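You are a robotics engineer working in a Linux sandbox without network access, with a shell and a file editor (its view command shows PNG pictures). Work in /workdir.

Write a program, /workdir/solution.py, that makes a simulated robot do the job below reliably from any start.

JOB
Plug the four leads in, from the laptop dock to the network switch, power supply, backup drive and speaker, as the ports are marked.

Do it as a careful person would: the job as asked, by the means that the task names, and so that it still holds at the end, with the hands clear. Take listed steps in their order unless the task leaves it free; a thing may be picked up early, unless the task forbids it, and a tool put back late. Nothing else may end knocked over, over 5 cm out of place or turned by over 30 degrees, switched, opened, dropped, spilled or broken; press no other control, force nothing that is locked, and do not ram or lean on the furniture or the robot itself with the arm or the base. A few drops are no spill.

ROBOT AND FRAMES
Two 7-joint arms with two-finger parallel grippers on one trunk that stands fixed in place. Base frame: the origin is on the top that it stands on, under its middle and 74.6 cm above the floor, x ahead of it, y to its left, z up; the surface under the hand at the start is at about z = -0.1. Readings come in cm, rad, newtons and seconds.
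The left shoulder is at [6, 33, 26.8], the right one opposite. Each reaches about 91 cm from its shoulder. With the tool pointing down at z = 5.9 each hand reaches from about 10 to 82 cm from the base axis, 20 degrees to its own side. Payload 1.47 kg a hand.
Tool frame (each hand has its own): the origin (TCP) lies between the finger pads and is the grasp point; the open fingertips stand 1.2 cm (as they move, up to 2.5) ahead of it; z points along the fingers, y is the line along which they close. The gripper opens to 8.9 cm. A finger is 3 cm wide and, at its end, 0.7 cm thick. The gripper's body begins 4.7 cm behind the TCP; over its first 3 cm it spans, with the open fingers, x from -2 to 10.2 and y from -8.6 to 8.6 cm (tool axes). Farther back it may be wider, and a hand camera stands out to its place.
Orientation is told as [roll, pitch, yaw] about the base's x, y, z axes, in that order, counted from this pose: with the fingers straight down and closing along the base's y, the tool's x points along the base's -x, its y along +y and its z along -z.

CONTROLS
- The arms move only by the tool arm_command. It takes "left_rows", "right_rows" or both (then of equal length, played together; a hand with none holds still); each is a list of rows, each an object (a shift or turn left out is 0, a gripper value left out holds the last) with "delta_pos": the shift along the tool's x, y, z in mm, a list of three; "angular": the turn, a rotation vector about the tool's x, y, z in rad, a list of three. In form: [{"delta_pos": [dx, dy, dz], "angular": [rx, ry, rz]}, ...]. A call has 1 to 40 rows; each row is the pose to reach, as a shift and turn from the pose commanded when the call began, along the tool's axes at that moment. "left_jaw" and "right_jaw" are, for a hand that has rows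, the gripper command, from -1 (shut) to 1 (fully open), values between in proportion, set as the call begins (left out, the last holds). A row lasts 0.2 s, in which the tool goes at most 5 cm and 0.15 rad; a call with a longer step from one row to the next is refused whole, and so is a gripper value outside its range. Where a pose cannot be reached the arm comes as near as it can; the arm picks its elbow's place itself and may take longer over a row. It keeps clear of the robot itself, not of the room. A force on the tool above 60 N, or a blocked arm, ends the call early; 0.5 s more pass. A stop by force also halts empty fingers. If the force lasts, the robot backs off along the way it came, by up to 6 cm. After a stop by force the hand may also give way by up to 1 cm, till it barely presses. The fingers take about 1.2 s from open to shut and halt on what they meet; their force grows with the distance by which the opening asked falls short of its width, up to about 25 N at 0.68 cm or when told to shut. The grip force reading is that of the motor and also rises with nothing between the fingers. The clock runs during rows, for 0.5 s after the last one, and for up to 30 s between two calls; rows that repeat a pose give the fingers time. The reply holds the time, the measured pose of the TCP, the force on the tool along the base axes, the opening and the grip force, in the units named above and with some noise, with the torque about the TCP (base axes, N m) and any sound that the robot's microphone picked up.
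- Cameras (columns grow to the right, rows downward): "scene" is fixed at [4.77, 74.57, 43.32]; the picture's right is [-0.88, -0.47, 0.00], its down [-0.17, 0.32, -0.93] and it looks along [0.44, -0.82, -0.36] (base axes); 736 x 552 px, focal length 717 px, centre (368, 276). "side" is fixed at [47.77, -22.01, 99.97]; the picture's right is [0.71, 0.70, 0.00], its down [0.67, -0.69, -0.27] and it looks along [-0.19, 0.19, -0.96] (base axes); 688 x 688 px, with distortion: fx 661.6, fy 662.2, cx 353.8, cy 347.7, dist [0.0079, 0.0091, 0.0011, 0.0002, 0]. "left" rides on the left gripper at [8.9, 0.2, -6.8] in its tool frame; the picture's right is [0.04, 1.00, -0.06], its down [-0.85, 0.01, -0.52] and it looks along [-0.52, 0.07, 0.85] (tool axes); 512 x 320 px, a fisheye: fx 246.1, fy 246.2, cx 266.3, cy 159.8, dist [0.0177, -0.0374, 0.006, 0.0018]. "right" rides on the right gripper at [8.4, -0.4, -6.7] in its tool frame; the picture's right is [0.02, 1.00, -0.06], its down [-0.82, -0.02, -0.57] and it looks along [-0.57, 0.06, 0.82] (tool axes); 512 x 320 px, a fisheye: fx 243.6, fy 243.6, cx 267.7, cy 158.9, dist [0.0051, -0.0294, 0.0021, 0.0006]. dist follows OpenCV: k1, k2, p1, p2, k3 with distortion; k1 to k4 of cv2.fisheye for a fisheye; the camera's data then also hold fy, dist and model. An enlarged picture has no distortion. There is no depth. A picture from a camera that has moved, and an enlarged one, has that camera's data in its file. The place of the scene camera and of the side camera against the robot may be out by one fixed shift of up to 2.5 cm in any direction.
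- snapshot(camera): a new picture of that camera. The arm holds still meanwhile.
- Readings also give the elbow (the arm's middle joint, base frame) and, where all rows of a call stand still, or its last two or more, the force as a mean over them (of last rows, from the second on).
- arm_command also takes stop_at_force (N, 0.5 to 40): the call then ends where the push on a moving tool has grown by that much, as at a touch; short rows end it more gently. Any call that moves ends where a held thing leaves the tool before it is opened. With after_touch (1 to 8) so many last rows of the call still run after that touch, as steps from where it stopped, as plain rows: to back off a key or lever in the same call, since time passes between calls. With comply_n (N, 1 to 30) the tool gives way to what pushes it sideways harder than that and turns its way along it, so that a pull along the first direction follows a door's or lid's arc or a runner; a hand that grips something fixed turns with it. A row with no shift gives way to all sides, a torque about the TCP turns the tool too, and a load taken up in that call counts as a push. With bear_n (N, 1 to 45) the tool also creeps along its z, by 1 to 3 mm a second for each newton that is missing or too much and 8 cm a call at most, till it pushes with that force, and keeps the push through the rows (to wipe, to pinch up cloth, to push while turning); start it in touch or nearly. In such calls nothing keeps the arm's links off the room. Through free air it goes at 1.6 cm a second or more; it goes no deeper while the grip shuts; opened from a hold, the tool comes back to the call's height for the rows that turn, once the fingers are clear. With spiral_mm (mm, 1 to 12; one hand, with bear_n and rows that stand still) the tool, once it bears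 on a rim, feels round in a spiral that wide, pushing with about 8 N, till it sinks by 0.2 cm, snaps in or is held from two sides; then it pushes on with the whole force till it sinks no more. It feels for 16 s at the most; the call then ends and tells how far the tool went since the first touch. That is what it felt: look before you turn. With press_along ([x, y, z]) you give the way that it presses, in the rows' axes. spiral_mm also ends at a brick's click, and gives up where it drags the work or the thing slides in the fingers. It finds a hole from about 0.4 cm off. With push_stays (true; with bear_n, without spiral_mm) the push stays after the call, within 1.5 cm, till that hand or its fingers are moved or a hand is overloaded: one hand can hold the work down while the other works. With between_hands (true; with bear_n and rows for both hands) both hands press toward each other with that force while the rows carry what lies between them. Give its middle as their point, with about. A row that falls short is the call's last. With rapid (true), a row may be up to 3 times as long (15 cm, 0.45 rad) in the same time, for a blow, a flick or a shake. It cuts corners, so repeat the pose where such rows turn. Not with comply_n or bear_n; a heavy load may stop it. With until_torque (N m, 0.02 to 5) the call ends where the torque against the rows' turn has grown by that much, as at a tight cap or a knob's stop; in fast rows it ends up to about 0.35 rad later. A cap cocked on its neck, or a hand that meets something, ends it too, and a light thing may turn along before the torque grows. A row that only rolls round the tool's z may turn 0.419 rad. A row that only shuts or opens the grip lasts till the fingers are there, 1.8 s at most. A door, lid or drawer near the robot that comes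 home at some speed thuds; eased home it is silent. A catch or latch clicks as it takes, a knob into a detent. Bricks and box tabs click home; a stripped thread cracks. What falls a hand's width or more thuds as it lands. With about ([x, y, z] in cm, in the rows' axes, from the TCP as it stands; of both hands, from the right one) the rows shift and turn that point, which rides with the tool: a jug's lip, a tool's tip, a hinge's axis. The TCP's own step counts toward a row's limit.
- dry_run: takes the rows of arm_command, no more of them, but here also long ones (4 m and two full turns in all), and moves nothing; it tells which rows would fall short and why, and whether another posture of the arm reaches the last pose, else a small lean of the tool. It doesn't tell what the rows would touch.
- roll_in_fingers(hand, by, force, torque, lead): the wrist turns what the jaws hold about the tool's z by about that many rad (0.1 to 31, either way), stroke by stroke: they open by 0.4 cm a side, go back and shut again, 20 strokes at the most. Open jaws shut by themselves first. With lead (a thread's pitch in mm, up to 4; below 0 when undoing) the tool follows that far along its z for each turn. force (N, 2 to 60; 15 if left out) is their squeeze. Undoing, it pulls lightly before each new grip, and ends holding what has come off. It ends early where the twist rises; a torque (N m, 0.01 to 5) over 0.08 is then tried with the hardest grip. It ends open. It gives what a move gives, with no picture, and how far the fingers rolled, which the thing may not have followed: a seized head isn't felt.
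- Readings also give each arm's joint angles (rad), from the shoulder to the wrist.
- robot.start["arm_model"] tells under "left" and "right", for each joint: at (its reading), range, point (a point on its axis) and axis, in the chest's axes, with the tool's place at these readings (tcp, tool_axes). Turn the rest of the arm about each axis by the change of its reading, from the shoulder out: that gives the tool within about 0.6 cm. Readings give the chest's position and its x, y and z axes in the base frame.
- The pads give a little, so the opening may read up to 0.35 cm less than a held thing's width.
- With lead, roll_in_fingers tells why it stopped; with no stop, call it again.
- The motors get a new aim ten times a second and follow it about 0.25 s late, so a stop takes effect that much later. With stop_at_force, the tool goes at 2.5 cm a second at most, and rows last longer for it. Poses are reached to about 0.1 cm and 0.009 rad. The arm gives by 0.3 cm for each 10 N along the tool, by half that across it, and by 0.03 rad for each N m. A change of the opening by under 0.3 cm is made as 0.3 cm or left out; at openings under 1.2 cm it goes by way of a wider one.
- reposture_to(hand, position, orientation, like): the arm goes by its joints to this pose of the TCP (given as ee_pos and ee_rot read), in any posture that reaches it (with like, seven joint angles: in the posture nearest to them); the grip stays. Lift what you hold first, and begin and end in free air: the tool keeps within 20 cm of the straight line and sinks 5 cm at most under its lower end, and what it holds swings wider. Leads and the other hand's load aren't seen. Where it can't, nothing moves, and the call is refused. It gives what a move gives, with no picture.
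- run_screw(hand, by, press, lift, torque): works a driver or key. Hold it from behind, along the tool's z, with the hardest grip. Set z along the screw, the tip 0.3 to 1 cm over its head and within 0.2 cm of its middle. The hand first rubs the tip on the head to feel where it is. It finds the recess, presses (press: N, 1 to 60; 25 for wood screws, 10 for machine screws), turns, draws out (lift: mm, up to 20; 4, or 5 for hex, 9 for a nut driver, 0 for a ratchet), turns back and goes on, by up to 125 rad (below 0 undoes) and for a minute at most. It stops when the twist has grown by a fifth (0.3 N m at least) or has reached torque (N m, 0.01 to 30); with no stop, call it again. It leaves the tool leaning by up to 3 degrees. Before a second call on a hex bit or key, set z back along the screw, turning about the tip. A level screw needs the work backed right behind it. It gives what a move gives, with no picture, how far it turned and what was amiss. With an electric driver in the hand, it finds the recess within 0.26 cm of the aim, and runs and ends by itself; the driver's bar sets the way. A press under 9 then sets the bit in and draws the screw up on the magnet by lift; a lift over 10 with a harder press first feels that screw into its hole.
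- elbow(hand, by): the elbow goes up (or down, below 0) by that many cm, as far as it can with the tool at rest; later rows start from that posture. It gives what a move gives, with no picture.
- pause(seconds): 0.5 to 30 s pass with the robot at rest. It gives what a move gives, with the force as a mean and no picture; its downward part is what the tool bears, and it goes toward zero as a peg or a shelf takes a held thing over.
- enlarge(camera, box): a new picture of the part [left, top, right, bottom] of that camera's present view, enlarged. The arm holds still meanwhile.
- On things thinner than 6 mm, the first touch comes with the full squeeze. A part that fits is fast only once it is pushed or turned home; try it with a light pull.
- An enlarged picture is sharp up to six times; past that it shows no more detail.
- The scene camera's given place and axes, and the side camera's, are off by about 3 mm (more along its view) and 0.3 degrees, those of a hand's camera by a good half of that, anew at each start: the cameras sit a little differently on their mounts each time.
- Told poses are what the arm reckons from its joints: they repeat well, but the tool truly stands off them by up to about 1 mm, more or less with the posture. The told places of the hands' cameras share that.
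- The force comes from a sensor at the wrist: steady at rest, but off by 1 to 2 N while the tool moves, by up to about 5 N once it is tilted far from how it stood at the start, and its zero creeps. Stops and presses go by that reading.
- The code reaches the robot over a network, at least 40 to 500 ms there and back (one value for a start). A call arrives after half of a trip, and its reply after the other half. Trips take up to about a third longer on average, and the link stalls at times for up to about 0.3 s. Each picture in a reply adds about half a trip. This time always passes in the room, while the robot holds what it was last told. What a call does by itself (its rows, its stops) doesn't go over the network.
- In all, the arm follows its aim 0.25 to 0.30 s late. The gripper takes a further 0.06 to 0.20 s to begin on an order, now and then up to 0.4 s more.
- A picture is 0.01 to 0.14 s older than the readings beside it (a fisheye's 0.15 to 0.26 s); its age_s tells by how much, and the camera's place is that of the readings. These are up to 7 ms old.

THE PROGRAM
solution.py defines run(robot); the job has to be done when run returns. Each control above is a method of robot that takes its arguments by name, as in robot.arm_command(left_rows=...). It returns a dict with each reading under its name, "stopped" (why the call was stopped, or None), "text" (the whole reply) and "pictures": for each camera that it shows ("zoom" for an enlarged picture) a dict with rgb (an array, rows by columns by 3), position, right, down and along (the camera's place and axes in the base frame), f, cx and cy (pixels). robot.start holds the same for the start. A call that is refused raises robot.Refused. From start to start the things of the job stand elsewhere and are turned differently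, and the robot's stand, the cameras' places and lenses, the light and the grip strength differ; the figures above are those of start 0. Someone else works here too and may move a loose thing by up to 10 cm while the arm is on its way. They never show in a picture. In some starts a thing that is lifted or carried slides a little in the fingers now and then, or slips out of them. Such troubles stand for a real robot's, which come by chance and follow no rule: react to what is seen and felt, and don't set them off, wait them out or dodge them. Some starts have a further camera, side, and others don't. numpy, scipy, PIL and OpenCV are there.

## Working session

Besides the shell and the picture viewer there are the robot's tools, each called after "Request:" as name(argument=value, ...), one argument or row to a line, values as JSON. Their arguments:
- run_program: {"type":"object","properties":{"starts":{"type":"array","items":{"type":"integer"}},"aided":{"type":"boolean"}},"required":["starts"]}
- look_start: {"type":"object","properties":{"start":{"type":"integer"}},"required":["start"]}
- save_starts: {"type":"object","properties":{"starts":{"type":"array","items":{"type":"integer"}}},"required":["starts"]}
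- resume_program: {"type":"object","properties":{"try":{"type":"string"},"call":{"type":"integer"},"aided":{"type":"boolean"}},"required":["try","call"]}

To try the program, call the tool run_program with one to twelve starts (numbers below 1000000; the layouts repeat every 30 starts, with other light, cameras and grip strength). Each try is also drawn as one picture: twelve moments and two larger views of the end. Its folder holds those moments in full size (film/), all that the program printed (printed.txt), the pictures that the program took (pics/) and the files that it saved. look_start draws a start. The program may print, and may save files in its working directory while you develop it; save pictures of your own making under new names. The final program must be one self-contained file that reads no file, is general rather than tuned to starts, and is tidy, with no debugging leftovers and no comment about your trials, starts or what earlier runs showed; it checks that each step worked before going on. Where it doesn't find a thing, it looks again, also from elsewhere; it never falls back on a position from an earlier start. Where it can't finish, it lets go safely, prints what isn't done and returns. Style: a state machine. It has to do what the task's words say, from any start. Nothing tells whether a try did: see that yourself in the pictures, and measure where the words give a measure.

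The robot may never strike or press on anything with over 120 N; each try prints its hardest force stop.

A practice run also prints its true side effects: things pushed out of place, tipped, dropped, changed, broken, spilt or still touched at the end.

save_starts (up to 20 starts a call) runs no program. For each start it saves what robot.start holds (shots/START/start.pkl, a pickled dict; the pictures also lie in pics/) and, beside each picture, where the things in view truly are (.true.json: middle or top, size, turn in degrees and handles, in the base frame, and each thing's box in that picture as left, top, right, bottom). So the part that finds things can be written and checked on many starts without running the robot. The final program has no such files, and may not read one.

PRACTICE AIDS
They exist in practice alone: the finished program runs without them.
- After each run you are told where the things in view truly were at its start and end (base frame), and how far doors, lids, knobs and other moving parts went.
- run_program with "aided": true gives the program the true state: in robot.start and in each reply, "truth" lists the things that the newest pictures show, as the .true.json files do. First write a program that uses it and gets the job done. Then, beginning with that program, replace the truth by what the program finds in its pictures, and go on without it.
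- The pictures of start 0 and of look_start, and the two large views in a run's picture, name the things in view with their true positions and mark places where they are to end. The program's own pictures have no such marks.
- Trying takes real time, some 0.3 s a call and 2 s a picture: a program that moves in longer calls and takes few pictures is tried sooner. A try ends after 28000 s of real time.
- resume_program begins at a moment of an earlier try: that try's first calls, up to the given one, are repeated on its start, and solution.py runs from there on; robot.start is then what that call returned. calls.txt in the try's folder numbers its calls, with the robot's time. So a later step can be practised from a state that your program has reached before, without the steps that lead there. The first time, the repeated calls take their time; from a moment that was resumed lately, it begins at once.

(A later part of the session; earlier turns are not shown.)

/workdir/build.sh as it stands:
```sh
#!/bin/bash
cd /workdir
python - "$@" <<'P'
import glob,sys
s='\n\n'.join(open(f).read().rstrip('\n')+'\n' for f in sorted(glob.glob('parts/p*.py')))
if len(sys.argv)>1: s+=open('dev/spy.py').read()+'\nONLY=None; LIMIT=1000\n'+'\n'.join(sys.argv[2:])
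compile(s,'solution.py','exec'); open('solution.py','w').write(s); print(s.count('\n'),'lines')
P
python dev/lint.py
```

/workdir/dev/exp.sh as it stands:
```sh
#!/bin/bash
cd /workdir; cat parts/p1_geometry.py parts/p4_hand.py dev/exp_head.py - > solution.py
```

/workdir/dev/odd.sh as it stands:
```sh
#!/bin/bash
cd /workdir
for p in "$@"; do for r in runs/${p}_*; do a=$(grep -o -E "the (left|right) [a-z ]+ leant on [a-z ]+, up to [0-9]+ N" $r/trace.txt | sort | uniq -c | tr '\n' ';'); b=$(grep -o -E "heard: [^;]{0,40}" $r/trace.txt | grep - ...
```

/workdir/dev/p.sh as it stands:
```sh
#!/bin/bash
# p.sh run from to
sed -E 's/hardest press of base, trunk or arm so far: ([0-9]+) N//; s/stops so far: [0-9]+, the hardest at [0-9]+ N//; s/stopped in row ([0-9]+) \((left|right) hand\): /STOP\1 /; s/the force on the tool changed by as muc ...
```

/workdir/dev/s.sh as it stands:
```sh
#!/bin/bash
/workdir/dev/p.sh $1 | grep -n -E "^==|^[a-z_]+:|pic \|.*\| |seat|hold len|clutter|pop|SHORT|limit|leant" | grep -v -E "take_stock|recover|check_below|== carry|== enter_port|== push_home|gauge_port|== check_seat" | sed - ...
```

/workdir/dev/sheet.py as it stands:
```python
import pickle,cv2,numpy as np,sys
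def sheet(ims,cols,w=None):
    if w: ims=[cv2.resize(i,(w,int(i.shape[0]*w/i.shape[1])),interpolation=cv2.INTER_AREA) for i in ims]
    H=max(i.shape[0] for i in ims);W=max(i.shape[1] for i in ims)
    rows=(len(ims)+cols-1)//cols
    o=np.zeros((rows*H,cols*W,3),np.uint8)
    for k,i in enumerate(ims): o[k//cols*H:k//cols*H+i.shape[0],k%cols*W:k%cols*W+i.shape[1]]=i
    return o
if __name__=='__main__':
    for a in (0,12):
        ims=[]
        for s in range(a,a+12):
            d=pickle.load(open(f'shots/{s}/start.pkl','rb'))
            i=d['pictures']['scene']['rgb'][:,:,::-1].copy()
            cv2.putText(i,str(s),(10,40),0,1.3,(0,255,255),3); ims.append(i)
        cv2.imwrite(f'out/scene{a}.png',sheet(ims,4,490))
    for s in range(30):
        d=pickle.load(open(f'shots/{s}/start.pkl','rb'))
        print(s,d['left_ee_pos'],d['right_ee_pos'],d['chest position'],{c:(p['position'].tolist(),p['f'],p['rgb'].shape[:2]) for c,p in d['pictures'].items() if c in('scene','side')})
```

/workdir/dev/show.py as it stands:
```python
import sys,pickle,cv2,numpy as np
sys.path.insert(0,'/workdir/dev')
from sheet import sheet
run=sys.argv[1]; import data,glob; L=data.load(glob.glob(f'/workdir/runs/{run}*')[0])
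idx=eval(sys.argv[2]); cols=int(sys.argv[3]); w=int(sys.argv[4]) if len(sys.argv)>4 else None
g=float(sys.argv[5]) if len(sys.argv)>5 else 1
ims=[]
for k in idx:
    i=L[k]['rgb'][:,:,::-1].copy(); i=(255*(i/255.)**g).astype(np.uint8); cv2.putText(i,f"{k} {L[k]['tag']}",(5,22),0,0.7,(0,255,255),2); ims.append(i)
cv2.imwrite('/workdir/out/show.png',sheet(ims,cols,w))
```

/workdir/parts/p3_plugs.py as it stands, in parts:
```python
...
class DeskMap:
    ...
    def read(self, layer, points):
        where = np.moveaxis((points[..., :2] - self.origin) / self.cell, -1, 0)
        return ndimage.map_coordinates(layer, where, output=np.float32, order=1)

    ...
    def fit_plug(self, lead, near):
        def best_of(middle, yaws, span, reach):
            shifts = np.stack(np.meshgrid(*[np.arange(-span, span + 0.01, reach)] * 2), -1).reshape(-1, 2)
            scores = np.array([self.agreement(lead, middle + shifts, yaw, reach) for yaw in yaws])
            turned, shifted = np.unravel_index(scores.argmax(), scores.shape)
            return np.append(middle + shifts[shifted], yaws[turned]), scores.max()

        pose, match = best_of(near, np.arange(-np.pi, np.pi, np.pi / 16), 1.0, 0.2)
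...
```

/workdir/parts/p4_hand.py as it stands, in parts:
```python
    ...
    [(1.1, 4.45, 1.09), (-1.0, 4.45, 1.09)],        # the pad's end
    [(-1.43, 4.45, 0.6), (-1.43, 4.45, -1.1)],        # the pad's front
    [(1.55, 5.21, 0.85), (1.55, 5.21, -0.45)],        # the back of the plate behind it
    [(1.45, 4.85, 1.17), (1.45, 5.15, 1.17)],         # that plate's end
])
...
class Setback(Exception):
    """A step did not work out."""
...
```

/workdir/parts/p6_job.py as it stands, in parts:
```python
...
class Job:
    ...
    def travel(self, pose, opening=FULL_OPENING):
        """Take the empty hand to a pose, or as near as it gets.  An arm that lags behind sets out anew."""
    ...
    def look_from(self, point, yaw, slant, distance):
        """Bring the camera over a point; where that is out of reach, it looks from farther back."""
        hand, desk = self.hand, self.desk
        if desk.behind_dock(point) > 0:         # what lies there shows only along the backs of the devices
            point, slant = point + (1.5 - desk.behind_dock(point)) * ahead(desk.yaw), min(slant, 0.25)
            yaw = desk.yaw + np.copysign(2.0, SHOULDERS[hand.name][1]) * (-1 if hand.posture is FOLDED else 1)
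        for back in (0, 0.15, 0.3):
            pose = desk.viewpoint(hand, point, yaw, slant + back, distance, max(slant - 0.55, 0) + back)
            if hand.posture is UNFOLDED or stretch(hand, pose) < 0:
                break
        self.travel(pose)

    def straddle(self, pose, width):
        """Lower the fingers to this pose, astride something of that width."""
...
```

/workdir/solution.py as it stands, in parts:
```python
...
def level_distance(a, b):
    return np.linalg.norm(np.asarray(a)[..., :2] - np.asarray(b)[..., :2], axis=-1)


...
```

Request:
run_program(
  starts=[351,352,353,354,355,356,357,358,359],
)

```text
start 351: the program ran to its end; ended at 624 s after 325 calls; force stops 0; side effects: none; picture: runs/068_start351/film.png
truly, at the start (base frame, cm): network lead middle [27.6, 17.9, -0.1]; network plug middle [36.9, 6.7, 0.3], turned -60.0 degrees; network plug middle [42.1, 34.0, 0.3], turned -44.0 degrees; power lead middle [38.9, 26.1, -0.1]; power plug middle [39.3, 16.9, 0.2], turned -159.0 degrees; power plug middle [48.2, 24.9, 0.2], turned -124.0 degrees; drive lead middle [33.6, -3.6, 0.0]; drive plug middle [42.1, 1.6, 0.1], turned -100.0 degrees; drive plug middle [39.9, -10.6, 0.1], turned -100.0 degrees; sound lead middle [29.1, -19.0, -0.1]; sound plug middle [36.2, -5.1, 0.3], turned -128.0 degrees; sound plug middle [44.7, -28.2, 0.2], turned -62.0 degrees
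truly, at the end (base frame, cm): network lead middle [34.6, 18.5, 0.7]; network plug middle [46.7, 2.5, 2.6], turned -91.0 degrees; network plug middle [47.5, 33.8, 2.7], turned -94.0 degrees; power lead middle [39.9, 13.0, 1.3]; power plug middle [46.5, 6.9, 2.6], turned -92.0 degrees; power plug middle [46.9, 19.3, 2.7], turned -92.0 degrees; drive lead middle [38.6, -12.6, 1.6]; drive plug middle [46.1, -6.3, 2.6], turned -91.0 degrees; drive plug middle [45.8, -18.7, 2.6], turned -91.0 degrees; sound lead middle [33.5, -18.4, 0.5]; sound plug middle [46.6, -1.9, 2.6], turned -92.0 degrees; sound plug middle [45.8, -33.2, 2.6], turned -92.0 degrees
.d.d.n.n.sF.sRs.pF.p
END t 624 cpu 56; WANT 46.5,2.5 47.3,33.8 46.5,7.0 46.7,19.4 46.0,-6.3 45.7,-18.7 46.5,-1.9 45.6,-33.2 z2.7 x1

start 352: the program ran to its end; ended at 842 s after 413 calls; force stops 0; side effects: none; picture: runs/068_start352/film.png
truly, at the start (base frame, cm): network lead middle [45.2, 6.7, 2.5]; network plug middle [60.4, -3.9, 0.5], turned -62.0 degrees; network plug middle [46.6, 24.4, 0.5], turned -65.0 degrees; power lead middle [36.7, 10.9, 0.4]; power plug middle [46.4, 4.0, 0.4], turned -120.0 degrees; power plug middle [40.7, 13.4, 0.5], turned -123.0 degrees; drive lead middle [31.8, -10.6, 0.1]; drive plug middle [39.7, -12.3, 0.3], turned -155.0 degrees; drive plug middle [32.3, -21.2, 0.3], turned -150.0 degrees; sound lead middle [31.1, -13.4, 0.1]; sound plug middle [42.9, -1.3, 0.4], turned -149.0 degrees; sound plug middle [41.5, -27.1, 0.4], turned -68.0 degrees
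truly, at the end (base frame, cm): network lead middle [41.4, 13.9, 2.1]; network plug middle [47.9, 1.5, 2.8], turned -89.0 degrees; network plug middle [47.5, 32.8, 2.8], turned -90.0 degrees; power lead middle [40.2, 12.7, 1.7]; power plug middle [47.6, 6.0, 2.8], turned -90.0 degrees; power plug middle [47.4, 18.4, 2.9], turned -90.0 degrees; drive lead middle [40.4, -13.6, 1.8]; drive plug middle [47.7, -7.2, 2.8], turned -89.0 degrees; drive plug middle [47.9, -19.7, 2.9], turned -89.0 degrees; sound lead middle [35.5, -18.5, 0.8]; sound plug middle [48.0, -2.8, 2.8], turned -90.0 degrees; sound plug middle [48.4, -34.2, 2.8], turned -89.0 degrees
F.n.nF.s.sRsF.p.p.d.d
END t 842 cpu 69; WANT 47.8,1.5 47.4,32.8 47.5,5.9 47.3,18.3 47.6,-7.3 47.8,-19.7 47.9,-2.8 48.3,-34.2 z2.9 x1

start 353: the program ran to its end; ended at 584 s after 296 calls; force stops 0; side effects: none; picture: runs/068_start353/film.png
truly, at the start (base frame, cm): network lead middle [26.1, 14.5, -0.2]; network plug middle [41.2, -2.2, 0.2], turned -90.0 degrees; network plug middle [34.1, 25.5, 0.2], turned -111.0 degrees; power lead middle [29.0, 14.0, -0.1]; power plug middle [29.3, 6.1, 0.2], turned -145.0 degrees; power plug middle [38.9, 11.5, 0.2], turned -100.0 degrees; drive lead middle [27.0, -14.0, 0.0]; drive plug middle [27.6, -4.2, 0.1], turned -28.0 degrees; drive plug middle [36.2, -16.7, 0.1], turned -128.0 degrees; sound lead middle [30.1, -20.1, -0.1]; sound plug middle [38.5, -12.5, 0.2], turned -145.0 degrees; sound plug middle [43.7, -37.5, 0.2], turned -145.0 degrees
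truly, at the end (base frame, cm): network lead middle [31.1, 15.6, 0.6]; network plug middle [44.4, 0.5, 2.6], turned -87.0 degrees; network plug middle [42.6, 31.8, 2.6], turned -86.0 degrees; power lead middle [36.3, 10.8, 1.1]; power plug middle [43.9, 4.9, 2.6], turned -87.0 degrees; power plug middle [43.2, 17.3, 2.6], turned -87.0 degrees; drive lead middle [37.9, -15.2, 1.1]; drive plug middle [44.7, -8.3, 2.6], turned -86.0 degrees; drive plug middle [45.4, -20.7, 2.6], turned -87.0 degrees; sound lead middle [33.5, -19.8, 0.6]; sound plug middle [44.8, -3.9, 2.6], turned -87.0 degrees; sound plug middle [46.6, -35.1, 2.6], turned -87.0 degrees
.n.n.sF.sF.p.p.d.d
END t 584 cpu 51; WANT 44.2,0.4 42.5,31.7 43.7,4.8 43.0,17.2 44.5,-8.3 45.3,-20.7 44.6,-3.8 46.5,-35.1 z2.7 x1

start 354: the program ran to its end; ended at 1065 s after 555 calls; force stops 0; side effects: none; picture: runs/068_start354/film.png
truly, at the start (base frame, cm): network lead middle [29.5, 17.8, -0.1]; network plug middle [32.1, 2.3, 0.3], turned -50.0 degrees; network plug middle [45.7, 30.9, 0.3], turned -139.0 degrees; power lead middle [33.2, 14.0, -0.1]; power plug middle [42.5, 7.2, 0.2], turned -125.0 degrees; power plug middle [37.7, 19.8, 0.2], turned -101.0 degrees; drive lead middle [30.0, -8.0, -0.1]; drive plug middle [42.1, -5.2, 0.1], turned -92.0 degrees; drive plug middle [29.6, -17.3, 0.2], turned -145.0 degrees; sound lead middle [32.7, -13.8, 0.0]; sound plug middle [46.4, 1.2, 0.2], turned -97.0 degrees; sound plug middle [45.3, -29.3, 0.2], turned -113.0 degrees
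truly, at the end (base frame, cm): network lead middle [34.7, 18.4, 0.6]; network plug middle [47.7, 2.3, 2.6], turned -89.0 degrees; network plug middle [47.3, 33.6, 2.6], turned -89.0 degrees; power lead middle [40.2, 12.1, 1.5]; power plug middle [47.4, 6.7, 2.6], turned -89.0 degrees; power plug middle [47.2, 19.0, 2.6], turned -88.0 degrees; drive lead middle [40.3, -12.5, 1.5]; drive plug middle [47.5, -6.5, 2.6], turned -88.0 degrees; drive plug middle [47.7, -19.0, 2.6], turned -89.0 degrees; sound lead middle [36.6, -20.8, 0.5]; sound plug middle [47.8, -2.1, 2.6], turned -89.0 degrees; sound plug middle [48.2, -33.4, 2.6], turned -89.0 degrees
.s.sRs.nF.n.p.p.F.dFFFFCF.F.d
pick: the fingers came down on something; pick: the fingers shut to 1.94 cm; END t 1065 cpu 93; WANT 47.6,2.3 47.2,33.6 47.3,6.7 47.2,19.1 47.4,-6.5 47.6,-18.9 47.7,-2.1 48.1,-33.4 z2.7 x1

start 355: the program ran to its end; ended at 655 s after 329 calls; force stops 0; side effects: none; picture: runs/068_start355/film.png
truly, at the start (base frame, cm): network lead middle [19.9, 5.3, 0.1]; network plug middle [36.8, -9.7, 0.5], turned -52.0 degrees; network plug middle [19.4, 23.6, 0.5], turned -59.0 degrees; power lead middle [31.6, 10.4, 0.1]; power plug middle [37.6, 8.3, 0.4], turned -25.0 degrees; power plug middle [35.3, 21.2, 0.4], turned -69.0 degrees; drive lead middle [42.6, -24.2, 0.1]; drive plug middle [45.5, -19.3, 0.3], turned -83.0 degrees; drive plug middle [53.3, -25.3, 0.3], turned -62.0 degrees; sound lead middle [35.4, -21.2, 0.1]; sound plug middle [44.7, -6.7, 0.4], turned -87.0 degrees; sound plug middle [50.8, -36.9, 0.4], turned -88.0 degrees
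truly, at the end (base frame, cm): network lead middle [30.2, 13.5, 0.7]; network plug middle [45.6, -1.0, 2.8], turned -76.0 degrees; network plug middle [38.1, 29.4, 2.8], turned -76.0 degrees; power lead middle [36.0, 6.7, 1.4]; power plug middle [44.3, 3.2, 2.8], turned -76.0 degrees; power plug middle [41.3, 15.3, 2.9], turned -76.0 degrees; drive lead middle [42.0, -17.9, 1.7]; drive plug middle [47.5, -9.6, 2.8], turned -75.0 degrees; drive plug middle [50.4, -21.6, 2.8], turned -76.0 degrees; sound lead middle [38.2, -22.4, 0.8]; sound plug middle [46.7, -5.2, 2.8], turned -76.0 degrees; sound plug middle [54.2, -35.6, 2.8], turned -76.0 degrees
.nF.n.s.sRs.p.p.dF.d
END t 654 cpu 51; WANT 45.5,-1.1 38.0,29.3 44.1,3.1 41.2,15.1 47.3,-9.7 50.3,-21.7 46.6,-5.3 54.1,-35.7 z2.9 x1

start 356: the program ran to its end; ended at 625 s after 308 calls; force stops 0; side effects: none; picture: runs/068_start356/film.png
truly, at the start (base frame, cm): network lead middle [22.5, 35.8, -0.3]; network plug middle [37.8, 19.2, 0.1], turned -118.0 degrees; network plug middle [29.7, 51.3, 0.1], turned -121.0 degrees; power lead middle [28.7, 32.8, -0.3]; power plug middle [37.7, 29.3, 0.1], turned -82.0 degrees; power plug middle [34.9, 38.0, 0.1], turned -94.0 degrees; drive lead middle [34.5, -0.2, -0.3]; drive plug middle [36.8, 4.2, 0.0], turned -120.0 degrees; drive plug middle [45.0, -6.0, 0.0], turned -90.0 degrees; sound lead middle [27.8, -5.8, -0.3]; sound plug middle [40.2, 10.5, 0.1], turned -102.0 degrees; sound plug middle [37.7, -20.5, 0.1], turned -54.0 degrees
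truly, at the end (base frame, cm): network lead middle [32.2, 32.4, 0.4]; network plug middle [45.5, 18.9, 2.4], turned -85.0 degrees; network plug middle [42.9, 50.1, 2.5], turned -85.0 degrees; power lead middle [36.9, 28.6, 1.5]; power plug middle [44.9, 23.2, 2.5], turned -86.0 degrees; power plug middle [43.8, 35.5, 2.4], turned -84.0 degrees; drive lead middle [39.4, 3.8, 0.9]; drive plug middle [45.9, 10.1, 2.4], turned -87.0 degrees; drive plug middle [47.0, -2.3, 2.3], turned -85.0 degrees; sound lead middle [34.6, -2.0, 0.4]; sound plug middle [45.9, 14.5, 2.4], turned -85.0 degrees; sound plug middle [48.6, -16.7, 2.4], turned -86.0 degrees
.n.n.s.sRs.p.p.dF.d
END t 625 cpu 44; WANT 45.4,18.8 42.8,50.0 44.8,23.2 43.8,35.6 45.9,10.0 46.9,-2.3 45.9,14.5 48.6,-16.7 z2.6 x1

start 357: the program ran to its end; ended at 534 s after 278 calls; force stops 0; side effects: none; picture: runs/068_start357/film.png
truly, at the start (base frame, cm): network lead middle [27.2, 22.1, -0.1]; network plug middle [42.3, 4.7, 0.3], turned -88.0 degrees; network plug middle [32.8, 40.0, 0.3], turned -122.0 degrees; power lead middle [31.9, 18.4, 0.0]; power plug middle [42.3, 13.1, 0.3], turned -113.0 degrees; power plug middle [35.7, 24.6, 0.3], turned -86.0 degrees; drive lead middle [38.1, -14.3, -0.1]; drive plug middle [40.7, -1.9, 0.2], turned -25.0 degrees; drive plug middle [43.6, -17.9, 0.2], turned -18.0 degrees; sound lead middle [25.8, -19.7, -0.1]; sound plug middle [34.8, -4.6, 0.3], turned -63.0 degrees; sound plug middle [40.9, -32.7, 0.3], turned -100.0 degrees
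truly, at the end (base frame, cm): network lead middle [28.9, 17.3, 0.7]; network plug middle [45.0, 5.9, 2.7], turned -75.0 degrees; network plug middle [37.0, 36.2, 2.7], turned -75.0 degrees; power lead middle [35.0, 14.2, 1.7]; power plug middle [43.6, 10.2, 2.7], turned -76.0 degrees; power plug middle [40.4, 22.2, 2.7], turned -76.0 degrees; drive lead middle [41.5, -9.4, 1.2]; drive plug middle [46.9, -2.6, 2.7], turned -75.0 degrees; drive plug middle [50.1, -14.6, 2.7], turned -76.0 degrees; sound lead middle [38.5, -15.6, 0.6]; sound plug middle [46.1, 1.7, 2.7], turned -75.0 degrees; sound plug middle [54.0, -28.6, 2.7], turned -76.0 degrees
.n.n.s.sRs.p.p.d.d
END t 534 cpu 41; WANT 44.8,5.9 36.9,36.2 43.4,10.1 40.3,22.1 46.8,-2.6 50.0,-14.5 46.1,1.8 54.0,-28.5 z2.8 x1

start 358: the program ran to its end; ended at 618 s after 341 calls; force stops 0; side effects: none; picture: runs/068_start358/film.png
truly, at the start (base frame, cm): network lead middle [26.2, 18.7, 0.3]; network plug middle [26.0, -2.2, 0.6], turned -138.0 degrees; network plug middle [46.0, 26.1, 0.5], turned -87.0 degrees; power lead middle [35.6, 17.6, 0.1]; power plug middle [36.9, 7.5, 0.5], turned -127.0 degrees; power plug middle [46.0, 19.3, 0.5], turned -122.0 degrees; drive lead middle [25.0, -12.7, 0.1]; drive plug middle [33.1, -7.3, 0.4], turned -101.0 degrees; drive plug middle [31.5, -17.2, 0.4], turned -73.0 degrees; sound lead middle [19.6, -13.5, 0.2]; sound plug middle [28.2, 4.4, 0.5], turned -88.0 degrees; sound plug middle [35.7, -25.1, 0.5], turned -82.0 degrees
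truly, at the end (base frame, cm): network lead middle [35.8, 17.3, 0.8]; network plug middle [45.0, -0.5, 2.9], turned -99.0 degrees; network plug middle [50.0, 30.4, 2.9], turned -99.0 degrees; power lead middle [39.1, 11.2, 1.7]; power plug middle [45.4, 3.9, 2.8], turned -99.0 degrees; power plug middle [47.4, 16.1, 2.8], turned -99.0 degrees; drive lead middle [35.0, -14.3, 1.9]; drive plug middle [43.3, -9.1, 2.9], turned -99.0 degrees; drive plug middle [41.3, -21.4, 2.9], turned -100.0 degrees; sound lead middle [29.2, -18.7, 0.8]; sound plug middle [44.3, -4.9, 2.9], turned -99.0 degrees; sound plug middle [39.3, -35.8, 2.9], turned -100.0 degrees
.n.nF.s.sRs.p.pF.d.d
END t 618 cpu 53; WANT 44.7,-0.5 49.8,30.3 45.2,3.9 47.3,16.1 43.1,-9.2 41.1,-21.4 44.1,-4.8 39.1,-35.7 z3.0 x1

start 359: the program ran to its end; ended at 786 s after 361 calls; force stops 0; side effects: none; picture: runs/068_start359/film.png
truly, at the start (base frame, cm): network lead middle [20.5, 19.1, -0.2]; network plug middle [31.8, -0.4, 0.1], turned -117.0 degrees; network plug middle [34.1, 32.9, 0.1], turned -92.0 degrees; power lead middle [35.0, 24.1, -0.3]; power plug middle [39.2, 15.3, 0.1], turned -114.0 degrees; power plug middle [44.3, 26.6, 0.1], turned -114.0 degrees; drive lead middle [26.3, 3.7, -0.3]; drive plug middle [35.2, 7.5, 0.0], turned -106.0 degrees; drive plug middle [31.7, -4.4, 0.0], turned -106.0 degrees; sound lead middle [22.8, -7.3, -0.2]; sound plug middle [41.7, 5.4, 0.1], turned -115.0 degrees; sound plug middle [28.7, -23.1, 0.1], turned -115.0 degrees
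truly, at the end (base frame, cm): network lead middle [34.7, 21.3, 0.6]; network plug middle [43.3, 3.3, 2.5], turned -104.0 degrees; network plug middle [50.7, 33.8, 2.5], turned -104.0 degrees; power lead middle [38.3, 15.4, 1.6]; power plug middle [44.1, 7.7, 2.5], turned -103.0 degrees; power plug middle [47.0, 19.7, 2.5], turned -103.0 degrees; drive lead middle [32.5, -9.2, 1.1]; drive plug middle [40.9, -5.1, 2.5], turned -103.0 degrees; drive plug middle [38.0, -17.1, 2.5], turned -104.0 degrees; sound lead middle [26.3, -15.3, 0.5]; sound plug middle [42.3, -0.9, 2.5], turned -104.0 degrees; sound plug middle [34.9, -31.3, 2.5], turned -104.0 degrees
.s.sFF.n.n.p.p.d.d
END t 786 cpu 61; WANT 43.1,3.5 50.5,33.9 44.0,7.8 46.9,19.8 40.8,-5.1 37.9,-17.2 42.2,-0.9 34.8,-31.3 z2.6 x1
```

```bash
cd /workdir && cp -r parts old/parts_068; dev/odd.sh 068; dev/s.sh 068_354 120 | awk '/drive/{f=1} f' | grep -v "pic | [0-9]*$" | grep -v -E "pic \| [0-9]+ \| [nps] " | cut -d: -f2- | head -80
```

```text
runs/068_start351 snaps 8 E-26        2 heard: snap stopped in row 7 (right hand): it s;
runs/068_start353 snaps 8 E-23        2 heard: snap stopped in row 7 (right hand): it s;
runs/068_start356 snaps 8 E-19        1 heard: snap stopped in row 7 (right hand): it s;
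runs/068_start359 snaps 8 E-27        2 heard: snap stopped in row 7 (left hand): it sa;
== sight_plug c248 p71 drive laptop dock
 pic | 71 | d [42.06 -5.18] -0.05 m0.96
 clutter 0.11
== pick c250 p72 drive laptop dock
pick: the fingers came down on something
== find_plug c255 p72
 pic | 72 | d [42.05 -5.27] -0.07 m0.95 | d [ 30.55 -17.93] -0.99 m0.82
 pic | 73 | d [42.06 -5.25] -0.08 m0.94
 pic | 74 | d [ 30.49 -17.87] -0.94 m0.78
== sight_plug c262 p76 drive laptop dock
 pic | 76 | d [42.09 -5.18] -0.08 m0.96
 clutter 0.12
== free_plug c264 p77 drive laptop dock
 pic | 77 | d [42.1 -5.26] -0.08 m0.95 | d [ 30.53 -17.89] -0.98 m0.84
 pic | 77 | d [42.1 -5.26] -0.08 m0.95 | d [ 30.53 -17.89] -0.98 m0.84
 hold len 0.0 d [42.1 -5.26] -0.08 m0.95 -> d [39.93 -8.63] 0.01 m1.00
== find_plug c277 p78
 pic | 78 | d [39.96 -8.6 ] -0.17 m0.95 | d [ 30.71 -17.96] -0.84 m0.94
 pic | 79 | d [39.95 -8.59] -0.18 m0.93
 pic | 80 | d [ 30.73 -18.01] -0.86 m0.88
== sight_plug c284 p82 drive laptop dock
 pic | 82 | d [39.95 -8.53] -0.17 m0.97
 clutter 0.00
== pick c286 p83 drive laptop dock
 seat drive -0.04
== find_plug c302 p84
 pic | 84 | d [ 31.44 -18.01] -1.14 m0.67
 pic | 85 | d [ 31.48 -18.13] -1.17 m0.72
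 pic | 86 | d [ 31.45 -17.99] -1.15 m0.71
 pic | 87 | d [ 31.47 -18.09] -1.18 m0.78
== sight_plug c311 p89 drive backup drive
 pic | 89 | d [ 31.5 -18.08] -1.18 m0.78
 clutter 1.51
== free_plug c313 p90 drive backup drive
 pic | 90 | d [ 31.44 -18.09] -1.11 m0.78
 pic | 90 | d [ 31.44 -18.09] -1.11 m0.78
 hold len 7.9 d [ 31.44 -18.09] -1.11 m0.78 -> d [ 36.08 -17.08] -1.19 m1.00
== find_plug c326 p91
 pic | 91 | d [ 31.36 -17.18] -1.76 m0.96
 pic | 92 | d [ 31.38 -17.16] -1.77 m0.96
== sight_plug c332 p94 drive backup drive
 pic | 94 | d [ 31.38 -17.07] -1.77 m0.95
 clutter 1.10
== free_plug c334 p95 drive backup drive
 pic | 95 | d [ 31.38 -17.18] -1.76 m0.96
 pic | 95 | d [ 31.38 -17.18] -1.76 m0.96
 hold len 6.9 d [ 31.38 -17.18] -1.76 m0.96 -> d [ 38.09 -17.04] -1.19 m1.00
== find_plug c347 p96
 pic | 96 | d [ 33.19 -16.16] -2.26 m0.96
 pic | 97 | d [ 33.18 -16.17] -2.28 m0.81
== free_plug c350 p98 drive backup drive
 pic | 98 | d [ 33.15 -16.24] -2.29 m0.94
 pic | 98 | d [ 33.15 -16.24] -2.29 m0.94
 hold len 10.9 d [ 33.15 -16.24] -2.29 m0.94 -> d [ 40.06 -15.02] -1.19 m1.00
== find_plug c363 p99
 pic | 99 | d [ 34.45 -13.44] -2.53 m0.77
 pic | 101 | d [ 34.39 -13.55] -2.53 m0.86
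 pic | 105 | d [ 34.61 -13.44] -2.50 m0.83
 pic | 107 | d [ 34.59 -13.47] -2.51 m0.83
 pic | 111 | d [ 34.56 -13.39] -2.54 m0.59
 392 l [40.44 4.53 25.64] [-0.01 0. 0.01] [-0.5 -0.1 -0.2] 8.89 E30 J1.5,-1.6 left SHORT: row 12 (row 12: joint 1, 6
 393 l [40.44 4.58 25.64] [-0. -0. 0.01] [-0.4 -0.2 -0.2] 8.89 E30 J1.5,-1.6 left SHORT: row 2 (row 2: joint 1, 6 at
 pic | 115 | d [ 34.32 -13.69] -2.49 m0.94
 pic | 116 | d [ 34.28 -13.71] -2.46 m0.58
== free_plug c395 p117 drive backup drive
 pic | 117 | d [ 34.33 -13.54] -2.53 m0.87
 pic | 117 | d [ 34.33 -13.54] -2.53 m0.87
 hold len 3.9 d [ 34.33 -13.54] -2.53 m0.87 -> d [ 40.11 -19.02] 0.01 m1.00
== find_plug c409 p118
 pic | 118 | d [ 38.12 -22.75] -1.61 m0.57
 pic | 120 | d [ 38.09 -22.89] -1.59 m0.59
 pic | 122 | d [ 38.01 -22.65] -1.57 m0.56
 pic | 125 | d [ 38.34 -22.73] -1.54 m0.75
 pic | 127 | d [ 38.36 -22.75] -1.54 m0.76
 pic | 132 | d [ 38.06 -22.62] -1.60 m0.56
 pic | 134 | d [ 38.08 -22.52] -1.59 m0.56
 440 l [40.37 4.57 25.64] [0. 0. 0.01] [-0.7 0. 0.2] 8.89 E30 J1.5,-1.7 left SHORT: row 12 (row 12: joint 1, 6 at it
 441 l [40.39 4.51 25.63] [0. 0. 0.01] [-0.7 -0.2 0.3] 8.89 E30 J1.5,-1.7 left SHORT: row 2 (row 2: joint 1, 6 at it
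== follow_cord c449 p139 drive backup drive
== free_plug c457 p141 drive backup drive
```

```bash
cd /workdir && python dev/show.py 068_start354 "[90,95,98,117,118,119,141,142]" 4 360 0.8
```

```text
(no output)
```

View /workdir/out/show.png

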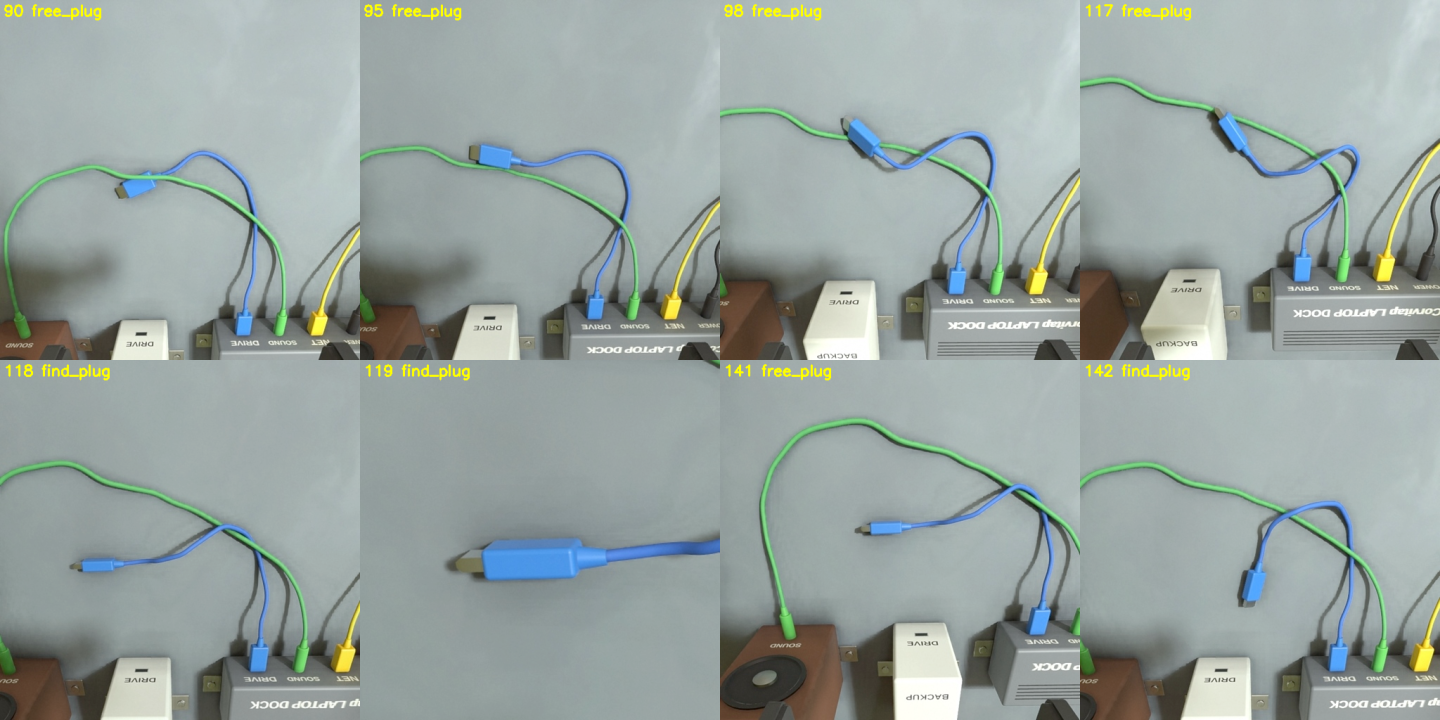

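```bash
cd /workdir && python - <<'E'
def edit(f,*pairs):
    s=open(f).read()
    for a,b in pairs:
        assert s.count(a)==1,a
        s=s.replace(a,b)
    open(f,'w').write(s)
edit('parts/p6_job.py',('''                break
        self.travel(pose)
''','''                break
        if not self.travel(pose) and level_distance(hand.pose, point) > 30:
            raise Setback(f"the {hand.name} hand did not get near enough to look")
'''))
edit('parts/p3_plugs.py',('''            turned, shifted = np.unravel_index(scores.argmax(), scores.shape)
            return np.append(middle + shifts[shifted], yaws[turned]), scores.max()
''','''            turn, shift = np.unravel_index(scores.argmax(), scores.shape)
            return np.append(middle + shifts[shift], yaws[turn]), scores.max()
'''))
edit('parts/p4_hand.py',('''(-1.43, 4.45, -1.1)],        #''','''(-1.43, 4.45, -1.1)],      #'''),('''(1.55, 5.21, -0.45)],        #''','''(1.55, 5.21, -0.45)],      #'''),('''(1.45, 5.15, 1.17)],         #''','''(1.45, 5.15, 1.17)],       #'''))
E
./build.sh; grep -n -E "open\(|pickle|truth|print\(|import " solution.py; grep -n -i -E "trial|earlier run|debug|start [0-9]|TODO" solution.py; md5sum solution.py; cp solution.py old/final_a.py
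```

```text
1587 lines
unused: []
long lines: 0
7:from contextlib import suppress
8:from dataclasses import dataclass
9:from enum import Enum, auto
10:from functools import lru_cache
11:from itertools import permutations, product
13:import cv2
14:import numpy as np
15:from scipy import ndimage
16:from scipy.optimize import least_squares, minimize
17:from scipy.spatial.transform import Rotation
1062:                print(f"{state.name.lower()}: {trouble}")
1075:            print("Not done: the ports were not found, so no lead is plugged in.")
1079:                print(f"Not done: the {port.lead.name} lead is not plugged into the {port.device}.")
ea33547bb8d95474480b254ebe610be5  solution.py
```

Request:
run_program(
  starts=[1002,1014,1019,1027,1031,1042,1053,1066,1078,1085],
)

```text
start 1002: the program ran to its end; ended at 752 s after 378 calls; force stops 0; side effects: none; picture: runs/069_start1002/film.png
truly, at the start (base frame, cm): network lead middle [20.8, 40.9, 0.0]; network plug middle [24.4, 23.5, 0.5], turned -65.0 degrees; network plug middle [37.8, 55.6, 0.5], turned -98.0 degrees; power lead middle [25.0, 34.3, 0.1]; power plug middle [31.0, 27.7, 0.4], turned -88.0 degrees; power plug middle [33.3, 38.5, 0.4], turned -117.0 degrees; drive lead middle [34.3, 5.8, 0.0]; drive plug middle [43.3, 8.8, 0.3], turned -105.0 degrees; drive plug middle [40.2, -1.0, 0.3], turned -107.0 degrees; sound lead middle [31.3, 4.0, 0.0]; sound plug middle [42.5, 27.5, 0.4], turned -49.0 degrees; sound plug middle [38.5, -12.4, 0.4], turned -47.0 degrees
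truly, at the end (base frame, cm): network lead middle [33.0, 31.8, 0.8]; network plug middle [44.1, 22.0, 2.8], turned -81.0 degrees; network plug middle [40.4, 53.1, 2.8], turned -81.0 degrees; power lead middle [35.3, 31.4, 1.6]; power plug middle [43.4, 26.4, 2.8], turned -83.0 degrees; power plug middle [41.9, 38.7, 2.8], turned -83.0 degrees; drive lead middle [38.3, 6.1, 1.8]; drive plug middle [44.9, 13.3, 2.8], turned -83.0 degrees; drive plug middle [46.4, 1.0, 2.8], turned -83.0 degrees; sound lead middle [34.3, 0.4, 0.6]; sound plug middle [44.7, 17.7, 2.8], turned -83.0 degrees; sound plug middle [48.4, -13.4, 2.8], turned -83.0 degrees

start 1014: the program ran to its end; ended at 849 s after 434 calls; force stops 0; side effects: none; picture: runs/069_start1014/film.png
truly, at the start (base frame, cm): network lead middle [29.4, 17.9, -0.1]; network plug middle [32.3, 2.2, 0.3], turned -54.0 degrees; network plug middle [45.8, 30.9, 0.3], turned -137.0 degrees; power lead middle [33.1, 13.9, -0.1]; power plug middle [42.4, 7.2, 0.2], turned -119.0 degrees; power plug middle [37.7, 19.8, 0.2], turned -101.0 degrees; drive lead middle [30.0, -7.9, -0.1]; drive plug middle [42.1, -5.2, 0.1], turned -94.0 degrees; drive plug middle [29.7, -17.3, 0.1], turned -144.0 degrees; sound lead middle [32.7, -13.8, 0.0]; sound plug middle [46.4, 1.2, 0.2], turned -97.0 degrees; sound plug middle [45.3, -29.3, 0.2], turned -110.0 degrees
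truly, at the end (base frame, cm): network lead middle [34.7, 18.3, 0.6]; network plug middle [47.7, 2.3, 2.6], turned -89.0 degrees; network plug middle [47.3, 33.6, 2.7], turned -89.0 degrees; power lead middle [40.2, 12.1, 1.5]; power plug middle [47.4, 6.7, 2.6], turned -89.0 degrees; power plug middle [47.2, 19.1, 2.6], turned -88.0 degrees; drive lead middle [40.3, -12.4, 1.3]; drive plug middle [47.5, -6.5, 2.6], turned -89.0 degrees; drive plug middle [47.7, -18.9, 2.7], turned -88.0 degrees; sound lead middle [36.7, -20.9, 0.6]; sound plug middle [47.8, -2.1, 2.6], turned -89.0 degrees; sound plug middle [48.3, -33.4, 2.6], turned -89.0 degrees
pick: the fingers came down on something

start 1019: the program ran to its end; ended at 581 s after 328 calls; force stops 0; side effects: none; picture: runs/069_start1019/film.png
truly, at the start (base frame, cm): network lead middle [20.5, 19.0, -0.2]; network plug middle [31.4, -1.1, 0.1], turned -126.0 degrees; network plug middle [34.1, 33.1, 0.1], turned -88.0 degrees; power lead middle [35.0, 24.1, -0.3]; power plug middle [39.2, 15.3, 0.1], turned -114.0 degrees; power plug middle [44.3, 26.6, 0.1], turned -114.0 degrees; drive lead middle [26.3, 3.7, -0.3]; drive plug middle [35.2, 7.5, 0.0], turned -106.0 degrees; drive plug middle [31.7, -4.4, 0.0], turned -106.0 degrees; sound lead middle [22.8, -7.3, -0.2]; sound plug middle [41.7, 5.4, 0.1], turned -115.0 degrees; sound plug middle [28.7, -23.1, 0.1], turned -115.0 degrees
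truly, at the end (base frame, cm): network lead middle [35.6, 19.9, 1.0]; network plug middle [43.3, 3.3, 2.5], turned -102.0 degrees; network plug middle [50.7, 33.8, 2.5], turned -104.0 degrees; power lead middle [38.3, 15.5, 1.6]; power plug middle [44.1, 7.7, 2.5], turned -104.0 degrees; power plug middle [47.0, 19.7, 2.5], turned -104.0 degrees; drive lead middle [32.4, -9.4, 1.0]; drive plug middle [40.9, -5.1, 2.4], turned -103.0 degrees; drive plug middle [38.0, -17.1, 2.5], turned -104.0 degrees; sound lead middle [26.2, -16.8, 0.5]; sound plug middle [42.3, -0.9, 2.5], turned -104.0 degrees; sound plug middle [34.9, -31.3, 2.4], turned -104.0 degrees

start 1027: the program ran to its end; ended at 587 s after 306 calls; force stops 0; side effects: none; picture: runs/069_start1027/film.png
truly, at the start (base frame, cm): network lead middle [27.6, 29.0, -0.5]; network plug middle [39.4, 10.8, -0.1], turned -127.0 degrees; network plug middle [40.6, 44.7, -0.2], turned -91.0 degrees; power lead middle [32.3, 16.7, -0.5]; power plug middle [40.2, 14.7, -0.2], turned -69.0 degrees; power plug middle [36.3, 25.7, -0.2], turned -59.0 degrees; drive lead middle [34.3, -11.2, -0.6]; drive plug middle [41.8, -7.9, -0.3], turned -100.0 degrees; drive plug middle [41.1, -19.1, -0.3], turned -115.0 degrees; sound lead middle [31.5, -8.8, -0.6]; sound plug middle [44.4, 0.3, -0.2], turned -166.0 degrees; sound plug middle [38.7, -27.6, -0.2], turned -97.0 degrees
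truly, at the end (base frame, cm): network lead middle [32.3, 25.0, 0.2]; network plug middle [46.3, 10.9, 2.2], turned -84.0 degrees; network plug middle [42.7, 42.0, 2.2], turned -83.0 degrees; power lead middle [38.3, 20.1, 1.3]; power plug middle [45.6, 15.3, 2.2], turned -83.0 degrees; power plug middle [44.1, 27.6, 2.2], turned -83.0 degrees; drive lead middle [40.6, -4.5, 0.7]; drive plug middle [47.0, 2.1, 2.1], turned -82.0 degrees; drive plug middle [48.5, -10.1, 2.1], turned -83.0 degrees; sound lead middle [35.9, -10.2, 0.2]; sound plug middle [46.9, 6.6, 2.2], turned -83.0 degrees; sound plug middle [50.5, -24.5, 2.2], turned -84.0 degrees

start 1031: the program ran to its end; ended at 604 s after 315 calls; force stops 0; side effects: none; picture: runs/069_start1031/film.png
truly, at the start (base frame, cm): network lead middle [25.4, 24.4, -0.5]; network plug middle [32.7, 3.4, -0.1], turned -139.0 degrees; network plug middle [36.9, 32.3, -0.1], turned -155.0 degrees; power lead middle [29.0, 15.5, -0.5]; power plug middle [33.9, 10.8, -0.2], turned -83.0 degrees; power plug middle [36.3, 13.5, -0.2], turned -150.0 degrees; drive lead middle [28.2, -11.3, -0.5]; drive plug middle [37.8, -7.8, -0.3], turned -92.0 degrees; drive plug middle [33.6, -17.0, -0.3], turned -90.0 degrees; sound lead middle [19.1, -17.9, -0.5]; sound plug middle [33.7, -5.6, -0.2], turned -92.0 degrees; sound plug middle [29.6, -37.8, -0.2], turned -125.0 degrees
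truly, at the end (base frame, cm): network lead middle [35.7, 15.5, 0.2]; network plug middle [44.8, -0.3, 2.2], turned -100.0 degrees; network plug middle [50.4, 30.5, 2.2], turned -100.0 degrees; power lead middle [39.1, 11.6, 1.2]; power plug middle [45.3, 4.1, 2.2], turned -101.0 degrees; power plug middle [47.5, 16.3, 2.2], turned -100.0 degrees; drive lead middle [34.4, -13.7, 1.3]; drive plug middle [42.8, -8.9, 2.2], turned -99.0 degrees; drive plug middle [40.6, -21.1, 2.3], turned -100.0 degrees; sound lead middle [28.9, -16.9, 0.2]; sound plug middle [44.0, -4.6, 2.2], turned -100.0 degrees; sound plug middle [38.3, -35.4, 2.2], turned -100.0 degrees

start 1042: the program ran to its end; ended at 726 s after 399 calls; force stops 0; side effects: none; picture: runs/069_start1042/film.png
truly, at the start (base frame, cm): network lead middle [45.2, 6.7, 2.5]; network plug middle [60.4, -3.9, 0.5], turned -62.0 degrees; network plug middle [46.6, 24.4, 0.5], turned -65.0 degrees; power lead middle [36.7, 10.9, 0.4]; power plug middle [46.4, 3.9, 0.4], turned -121.0 degrees; power plug middle [40.7, 13.4, 0.5], turned -123.0 degrees; drive lead middle [31.8, -10.6, 0.1]; drive plug middle [39.7, -12.3, 0.3], turned -155.0 degrees; drive plug middle [32.3, -21.2, 0.3], turned -150.0 degrees; sound lead middle [31.1, -13.4, 0.1]; sound plug middle [42.9, -1.3, 0.4], turned -148.0 degrees; sound plug middle [41.5, -27.1, 0.4], turned -68.0 degrees
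truly, at the end (base frame, cm): network lead middle [41.8, 13.7, 2.1]; network plug middle [47.9, 1.5, 2.8], turned -89.0 degrees; network plug middle [47.6, 32.9, 2.8], turned -90.0 degrees; power lead middle [40.1, 12.3, 1.6]; power plug middle [47.6, 6.0, 2.8], turned -90.0 degrees; power plug middle [47.5, 18.3, 2.8], turned -90.0 degrees; drive lead middle [40.5, -13.6, 1.7]; drive plug middle [47.7, -7.2, 2.8], turned -89.0 degrees; drive plug middle [47.9, -19.7, 2.8], turned -89.0 degrees; sound lead middle [35.5, -18.4, 0.8]; sound plug middle [48.0, -2.8, 2.8], turned -89.0 degrees; sound plug middle [48.4, -34.1, 2.8], turned -89.0 degrees

start 1053: the program ran to its end; ended at 713 s after 300 calls; force stops 0; side effects: none; picture: runs/069_start1053/film.png
truly, at the start (base frame, cm): network lead middle [24.7, 16.5, -0.2]; network plug middle [39.1, 3.5, 0.2], turned -59.0 degrees; network plug middle [33.8, 29.4, 0.2], turned -114.0 degrees; power lead middle [27.6, 7.4, 0.0]; power plug middle [36.9, -1.0, 0.2], turned -115.0 degrees; power plug middle [31.0, 13.7, 0.2], turned -83.0 degrees; drive lead middle [32.8, -21.0, -0.2]; drive plug middle [33.7, -13.1, 0.1], turned -78.0 degrees; drive plug middle [44.1, -26.7, 0.1], turned -109.0 degrees; sound lead middle [32.3, -30.2, -0.2]; sound plug middle [26.5, -8.4, 0.2], turned -36.0 degrees; sound plug middle [48.8, -31.6, 0.2], turned 3.0 degrees
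truly, at the end (base frame, cm): network lead middle [28.7, 16.4, 0.6]; network plug middle [43.9, 2.5, 2.6], turned -80.0 degrees; network plug middle [38.7, 33.3, 2.6], turned -80.0 degrees; power lead middle [35.0, 12.7, 1.7]; power plug middle [42.9, 6.7, 2.6], turned -79.0 degrees; power plug middle [40.8, 19.0, 2.6], turned -80.0 degrees; drive lead middle [39.3, -14.0, 1.3]; drive plug middle [45.1, -6.2, 2.6], turned -81.0 degrees; drive plug middle [47.2, -18.5, 2.5], turned -80.0 degrees; sound lead middle [34.9, -19.3, 0.5]; sound plug middle [44.7, -1.9, 2.6], turned -80.0 degrees; sound plug middle [50.0, -32.7, 2.6], turned -80.0 degrees

start 1066: the program ran to its end; ended at 670 s after 361 calls; force stops 0; side effects: none; picture: runs/069_start1066/film.png
truly, at the start (base frame, cm): network lead middle [24.5, 24.6, -0.7]; network plug middle [33.0, 9.1, -0.3], turned -64.0 degrees; network plug middle [35.9, 39.2, -0.3], turned -140.0 degrees; power lead middle [28.2, 7.5, -0.2]; power plug middle [36.4, 2.9, -0.3], turned -81.0 degrees; power plug middle [33.5, 17.4, -0.3], turned -57.0 degrees; drive lead middle [30.1, -16.8, -0.7]; drive plug middle [35.7, -9.2, -0.4], turned -53.0 degrees; drive plug middle [36.7, -15.9, -0.4], turned -29.0 degrees; sound lead middle [25.1, -14.2, -0.7]; sound plug middle [35.2, 0.4, -0.3], turned -108.0 degrees; sound plug middle [38.2, -33.5, -0.3], turned -106.0 degrees
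truly, at the end (base frame, cm): network lead middle [28.0, 19.3, 0.0]; network plug middle [40.8, 3.3, 2.1], turned -90.0 degrees; network plug middle [40.5, 34.6, 2.1], turned -89.0 degrees; power lead middle [33.3, 13.1, 1.1]; power plug middle [40.4, 7.7, 2.0], turned -88.0 degrees; power plug middle [40.4, 20.1, 2.1], turned -89.0 degrees; drive lead middle [33.3, -11.4, 1.0]; drive plug middle [40.6, -5.6, 2.0], turned -88.0 degrees; drive plug middle [40.7, -17.9, 2.1], turned -89.0 degrees; sound lead middle [28.4, -16.4, 0.1]; sound plug middle [40.9, -1.1, 2.0], turned -90.0 degrees; sound plug middle [41.2, -32.4, 2.0], turned -89.0 degrees
pick: the fingers came down on something

start 1078: the program ran to its end; ended at 637 s after 315 calls; force stops 0; side effects: none; picture: runs/069_start1078/film.png
truly, at the start (base frame, cm): network lead middle [26.2, 18.7, 0.3]; network plug middle [26.0, -2.2, 0.6], turned -139.0 degrees; network plug middle [45.9, 26.0, 0.5], turned -87.0 degrees; power lead middle [35.6, 17.6, 0.1]; power plug middle [37.0, 7.5, 0.5], turned -127.0 degrees; power plug middle [45.9, 19.3, 0.5], turned -122.0 degrees; drive lead middle [25.0, -12.7, 0.1]; drive plug middle [33.1, -7.3, 0.4], turned -101.0 degrees; drive plug middle [31.5, -17.2, 0.4], turned -73.0 degrees; sound lead middle [19.6, -13.6, 0.2]; sound plug middle [28.2, 4.4, 0.5], turned -87.0 degrees; sound plug middle [35.7, -25.1, 0.5], turned -82.0 degrees
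truly, at the end (base frame, cm): network lead middle [35.7, 16.6, 0.8]; network plug middle [45.0, -0.5, 2.9], turned -99.0 degrees; network plug middle [50.0, 30.4, 2.9], turned -99.0 degrees; power lead middle [39.1, 11.3, 1.8]; power plug middle [45.4, 3.9, 2.9], turned -100.0 degrees; power plug middle [47.4, 16.1, 2.9], turned -99.0 degrees; drive lead middle [35.0, -14.4, 1.8]; drive plug middle [43.3, -9.1, 2.9], turned -99.0 degrees; drive plug middle [41.3, -21.4, 2.9], turned -99.0 degrees; sound lead middle [29.2, -18.4, 0.9]; sound plug middle [44.3, -4.9, 2.9], turned -99.0 degrees; sound plug middle [39.2, -35.7, 2.9], turned -99.0 degrees

start 1085: the program ran to its end; ended at 610 s after 310 calls; force stops 0; side effects: none; picture: runs/069_start1085/film.png
truly, at the start (base frame, cm): network lead middle [24.3, 24.4, -0.5]; network plug middle [37.4, 9.8, -0.1], turned -94.0 degrees; network plug middle [36.4, 40.8, -0.1], turned -101.0 degrees; power lead middle [35.2, 23.0, -0.5]; power plug middle [39.1, 17.6, -0.1], turned -100.0 degrees; power plug middle [45.6, 29.0, -0.1], turned -70.0 degrees; drive lead middle [37.5, -10.8, -0.5]; drive plug middle [48.1, -9.7, -0.2], turned -87.0 degrees; drive plug middle [40.5, -17.9, -0.2], turned -114.0 degrees; sound lead middle [30.2, -14.5, -0.5]; sound plug middle [42.7, -0.7, -0.1], turned -82.0 degrees; sound plug middle [43.8, -21.9, -0.1], turned -82.0 degrees
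truly, at the end (base frame, cm): network lead middle [33.6, 21.3, 0.3]; network plug middle [46.6, 6.4, 2.3], turned -89.0 degrees; network plug middle [46.0, 37.7, 2.3], turned -89.0 degrees; power lead middle [39.1, 16.0, 0.8]; power plug middle [46.2, 10.8, 2.2], turned -89.0 degrees; power plug middle [46.0, 23.2, 2.3], turned -88.0 degrees; drive lead middle [39.3, -8.8, 0.9]; drive plug middle [46.4, -2.4, 2.3], turned -88.0 degrees; drive plug middle [46.7, -14.8, 2.3], turned -89.0 degrees; sound lead middle [34.8, -14.1, 0.2]; sound plug middle [46.7, 2.0, 2.3], turned -89.0 degrees; sound plug middle [47.3, -29.3, 2.2], turned -90.0 degrees
```

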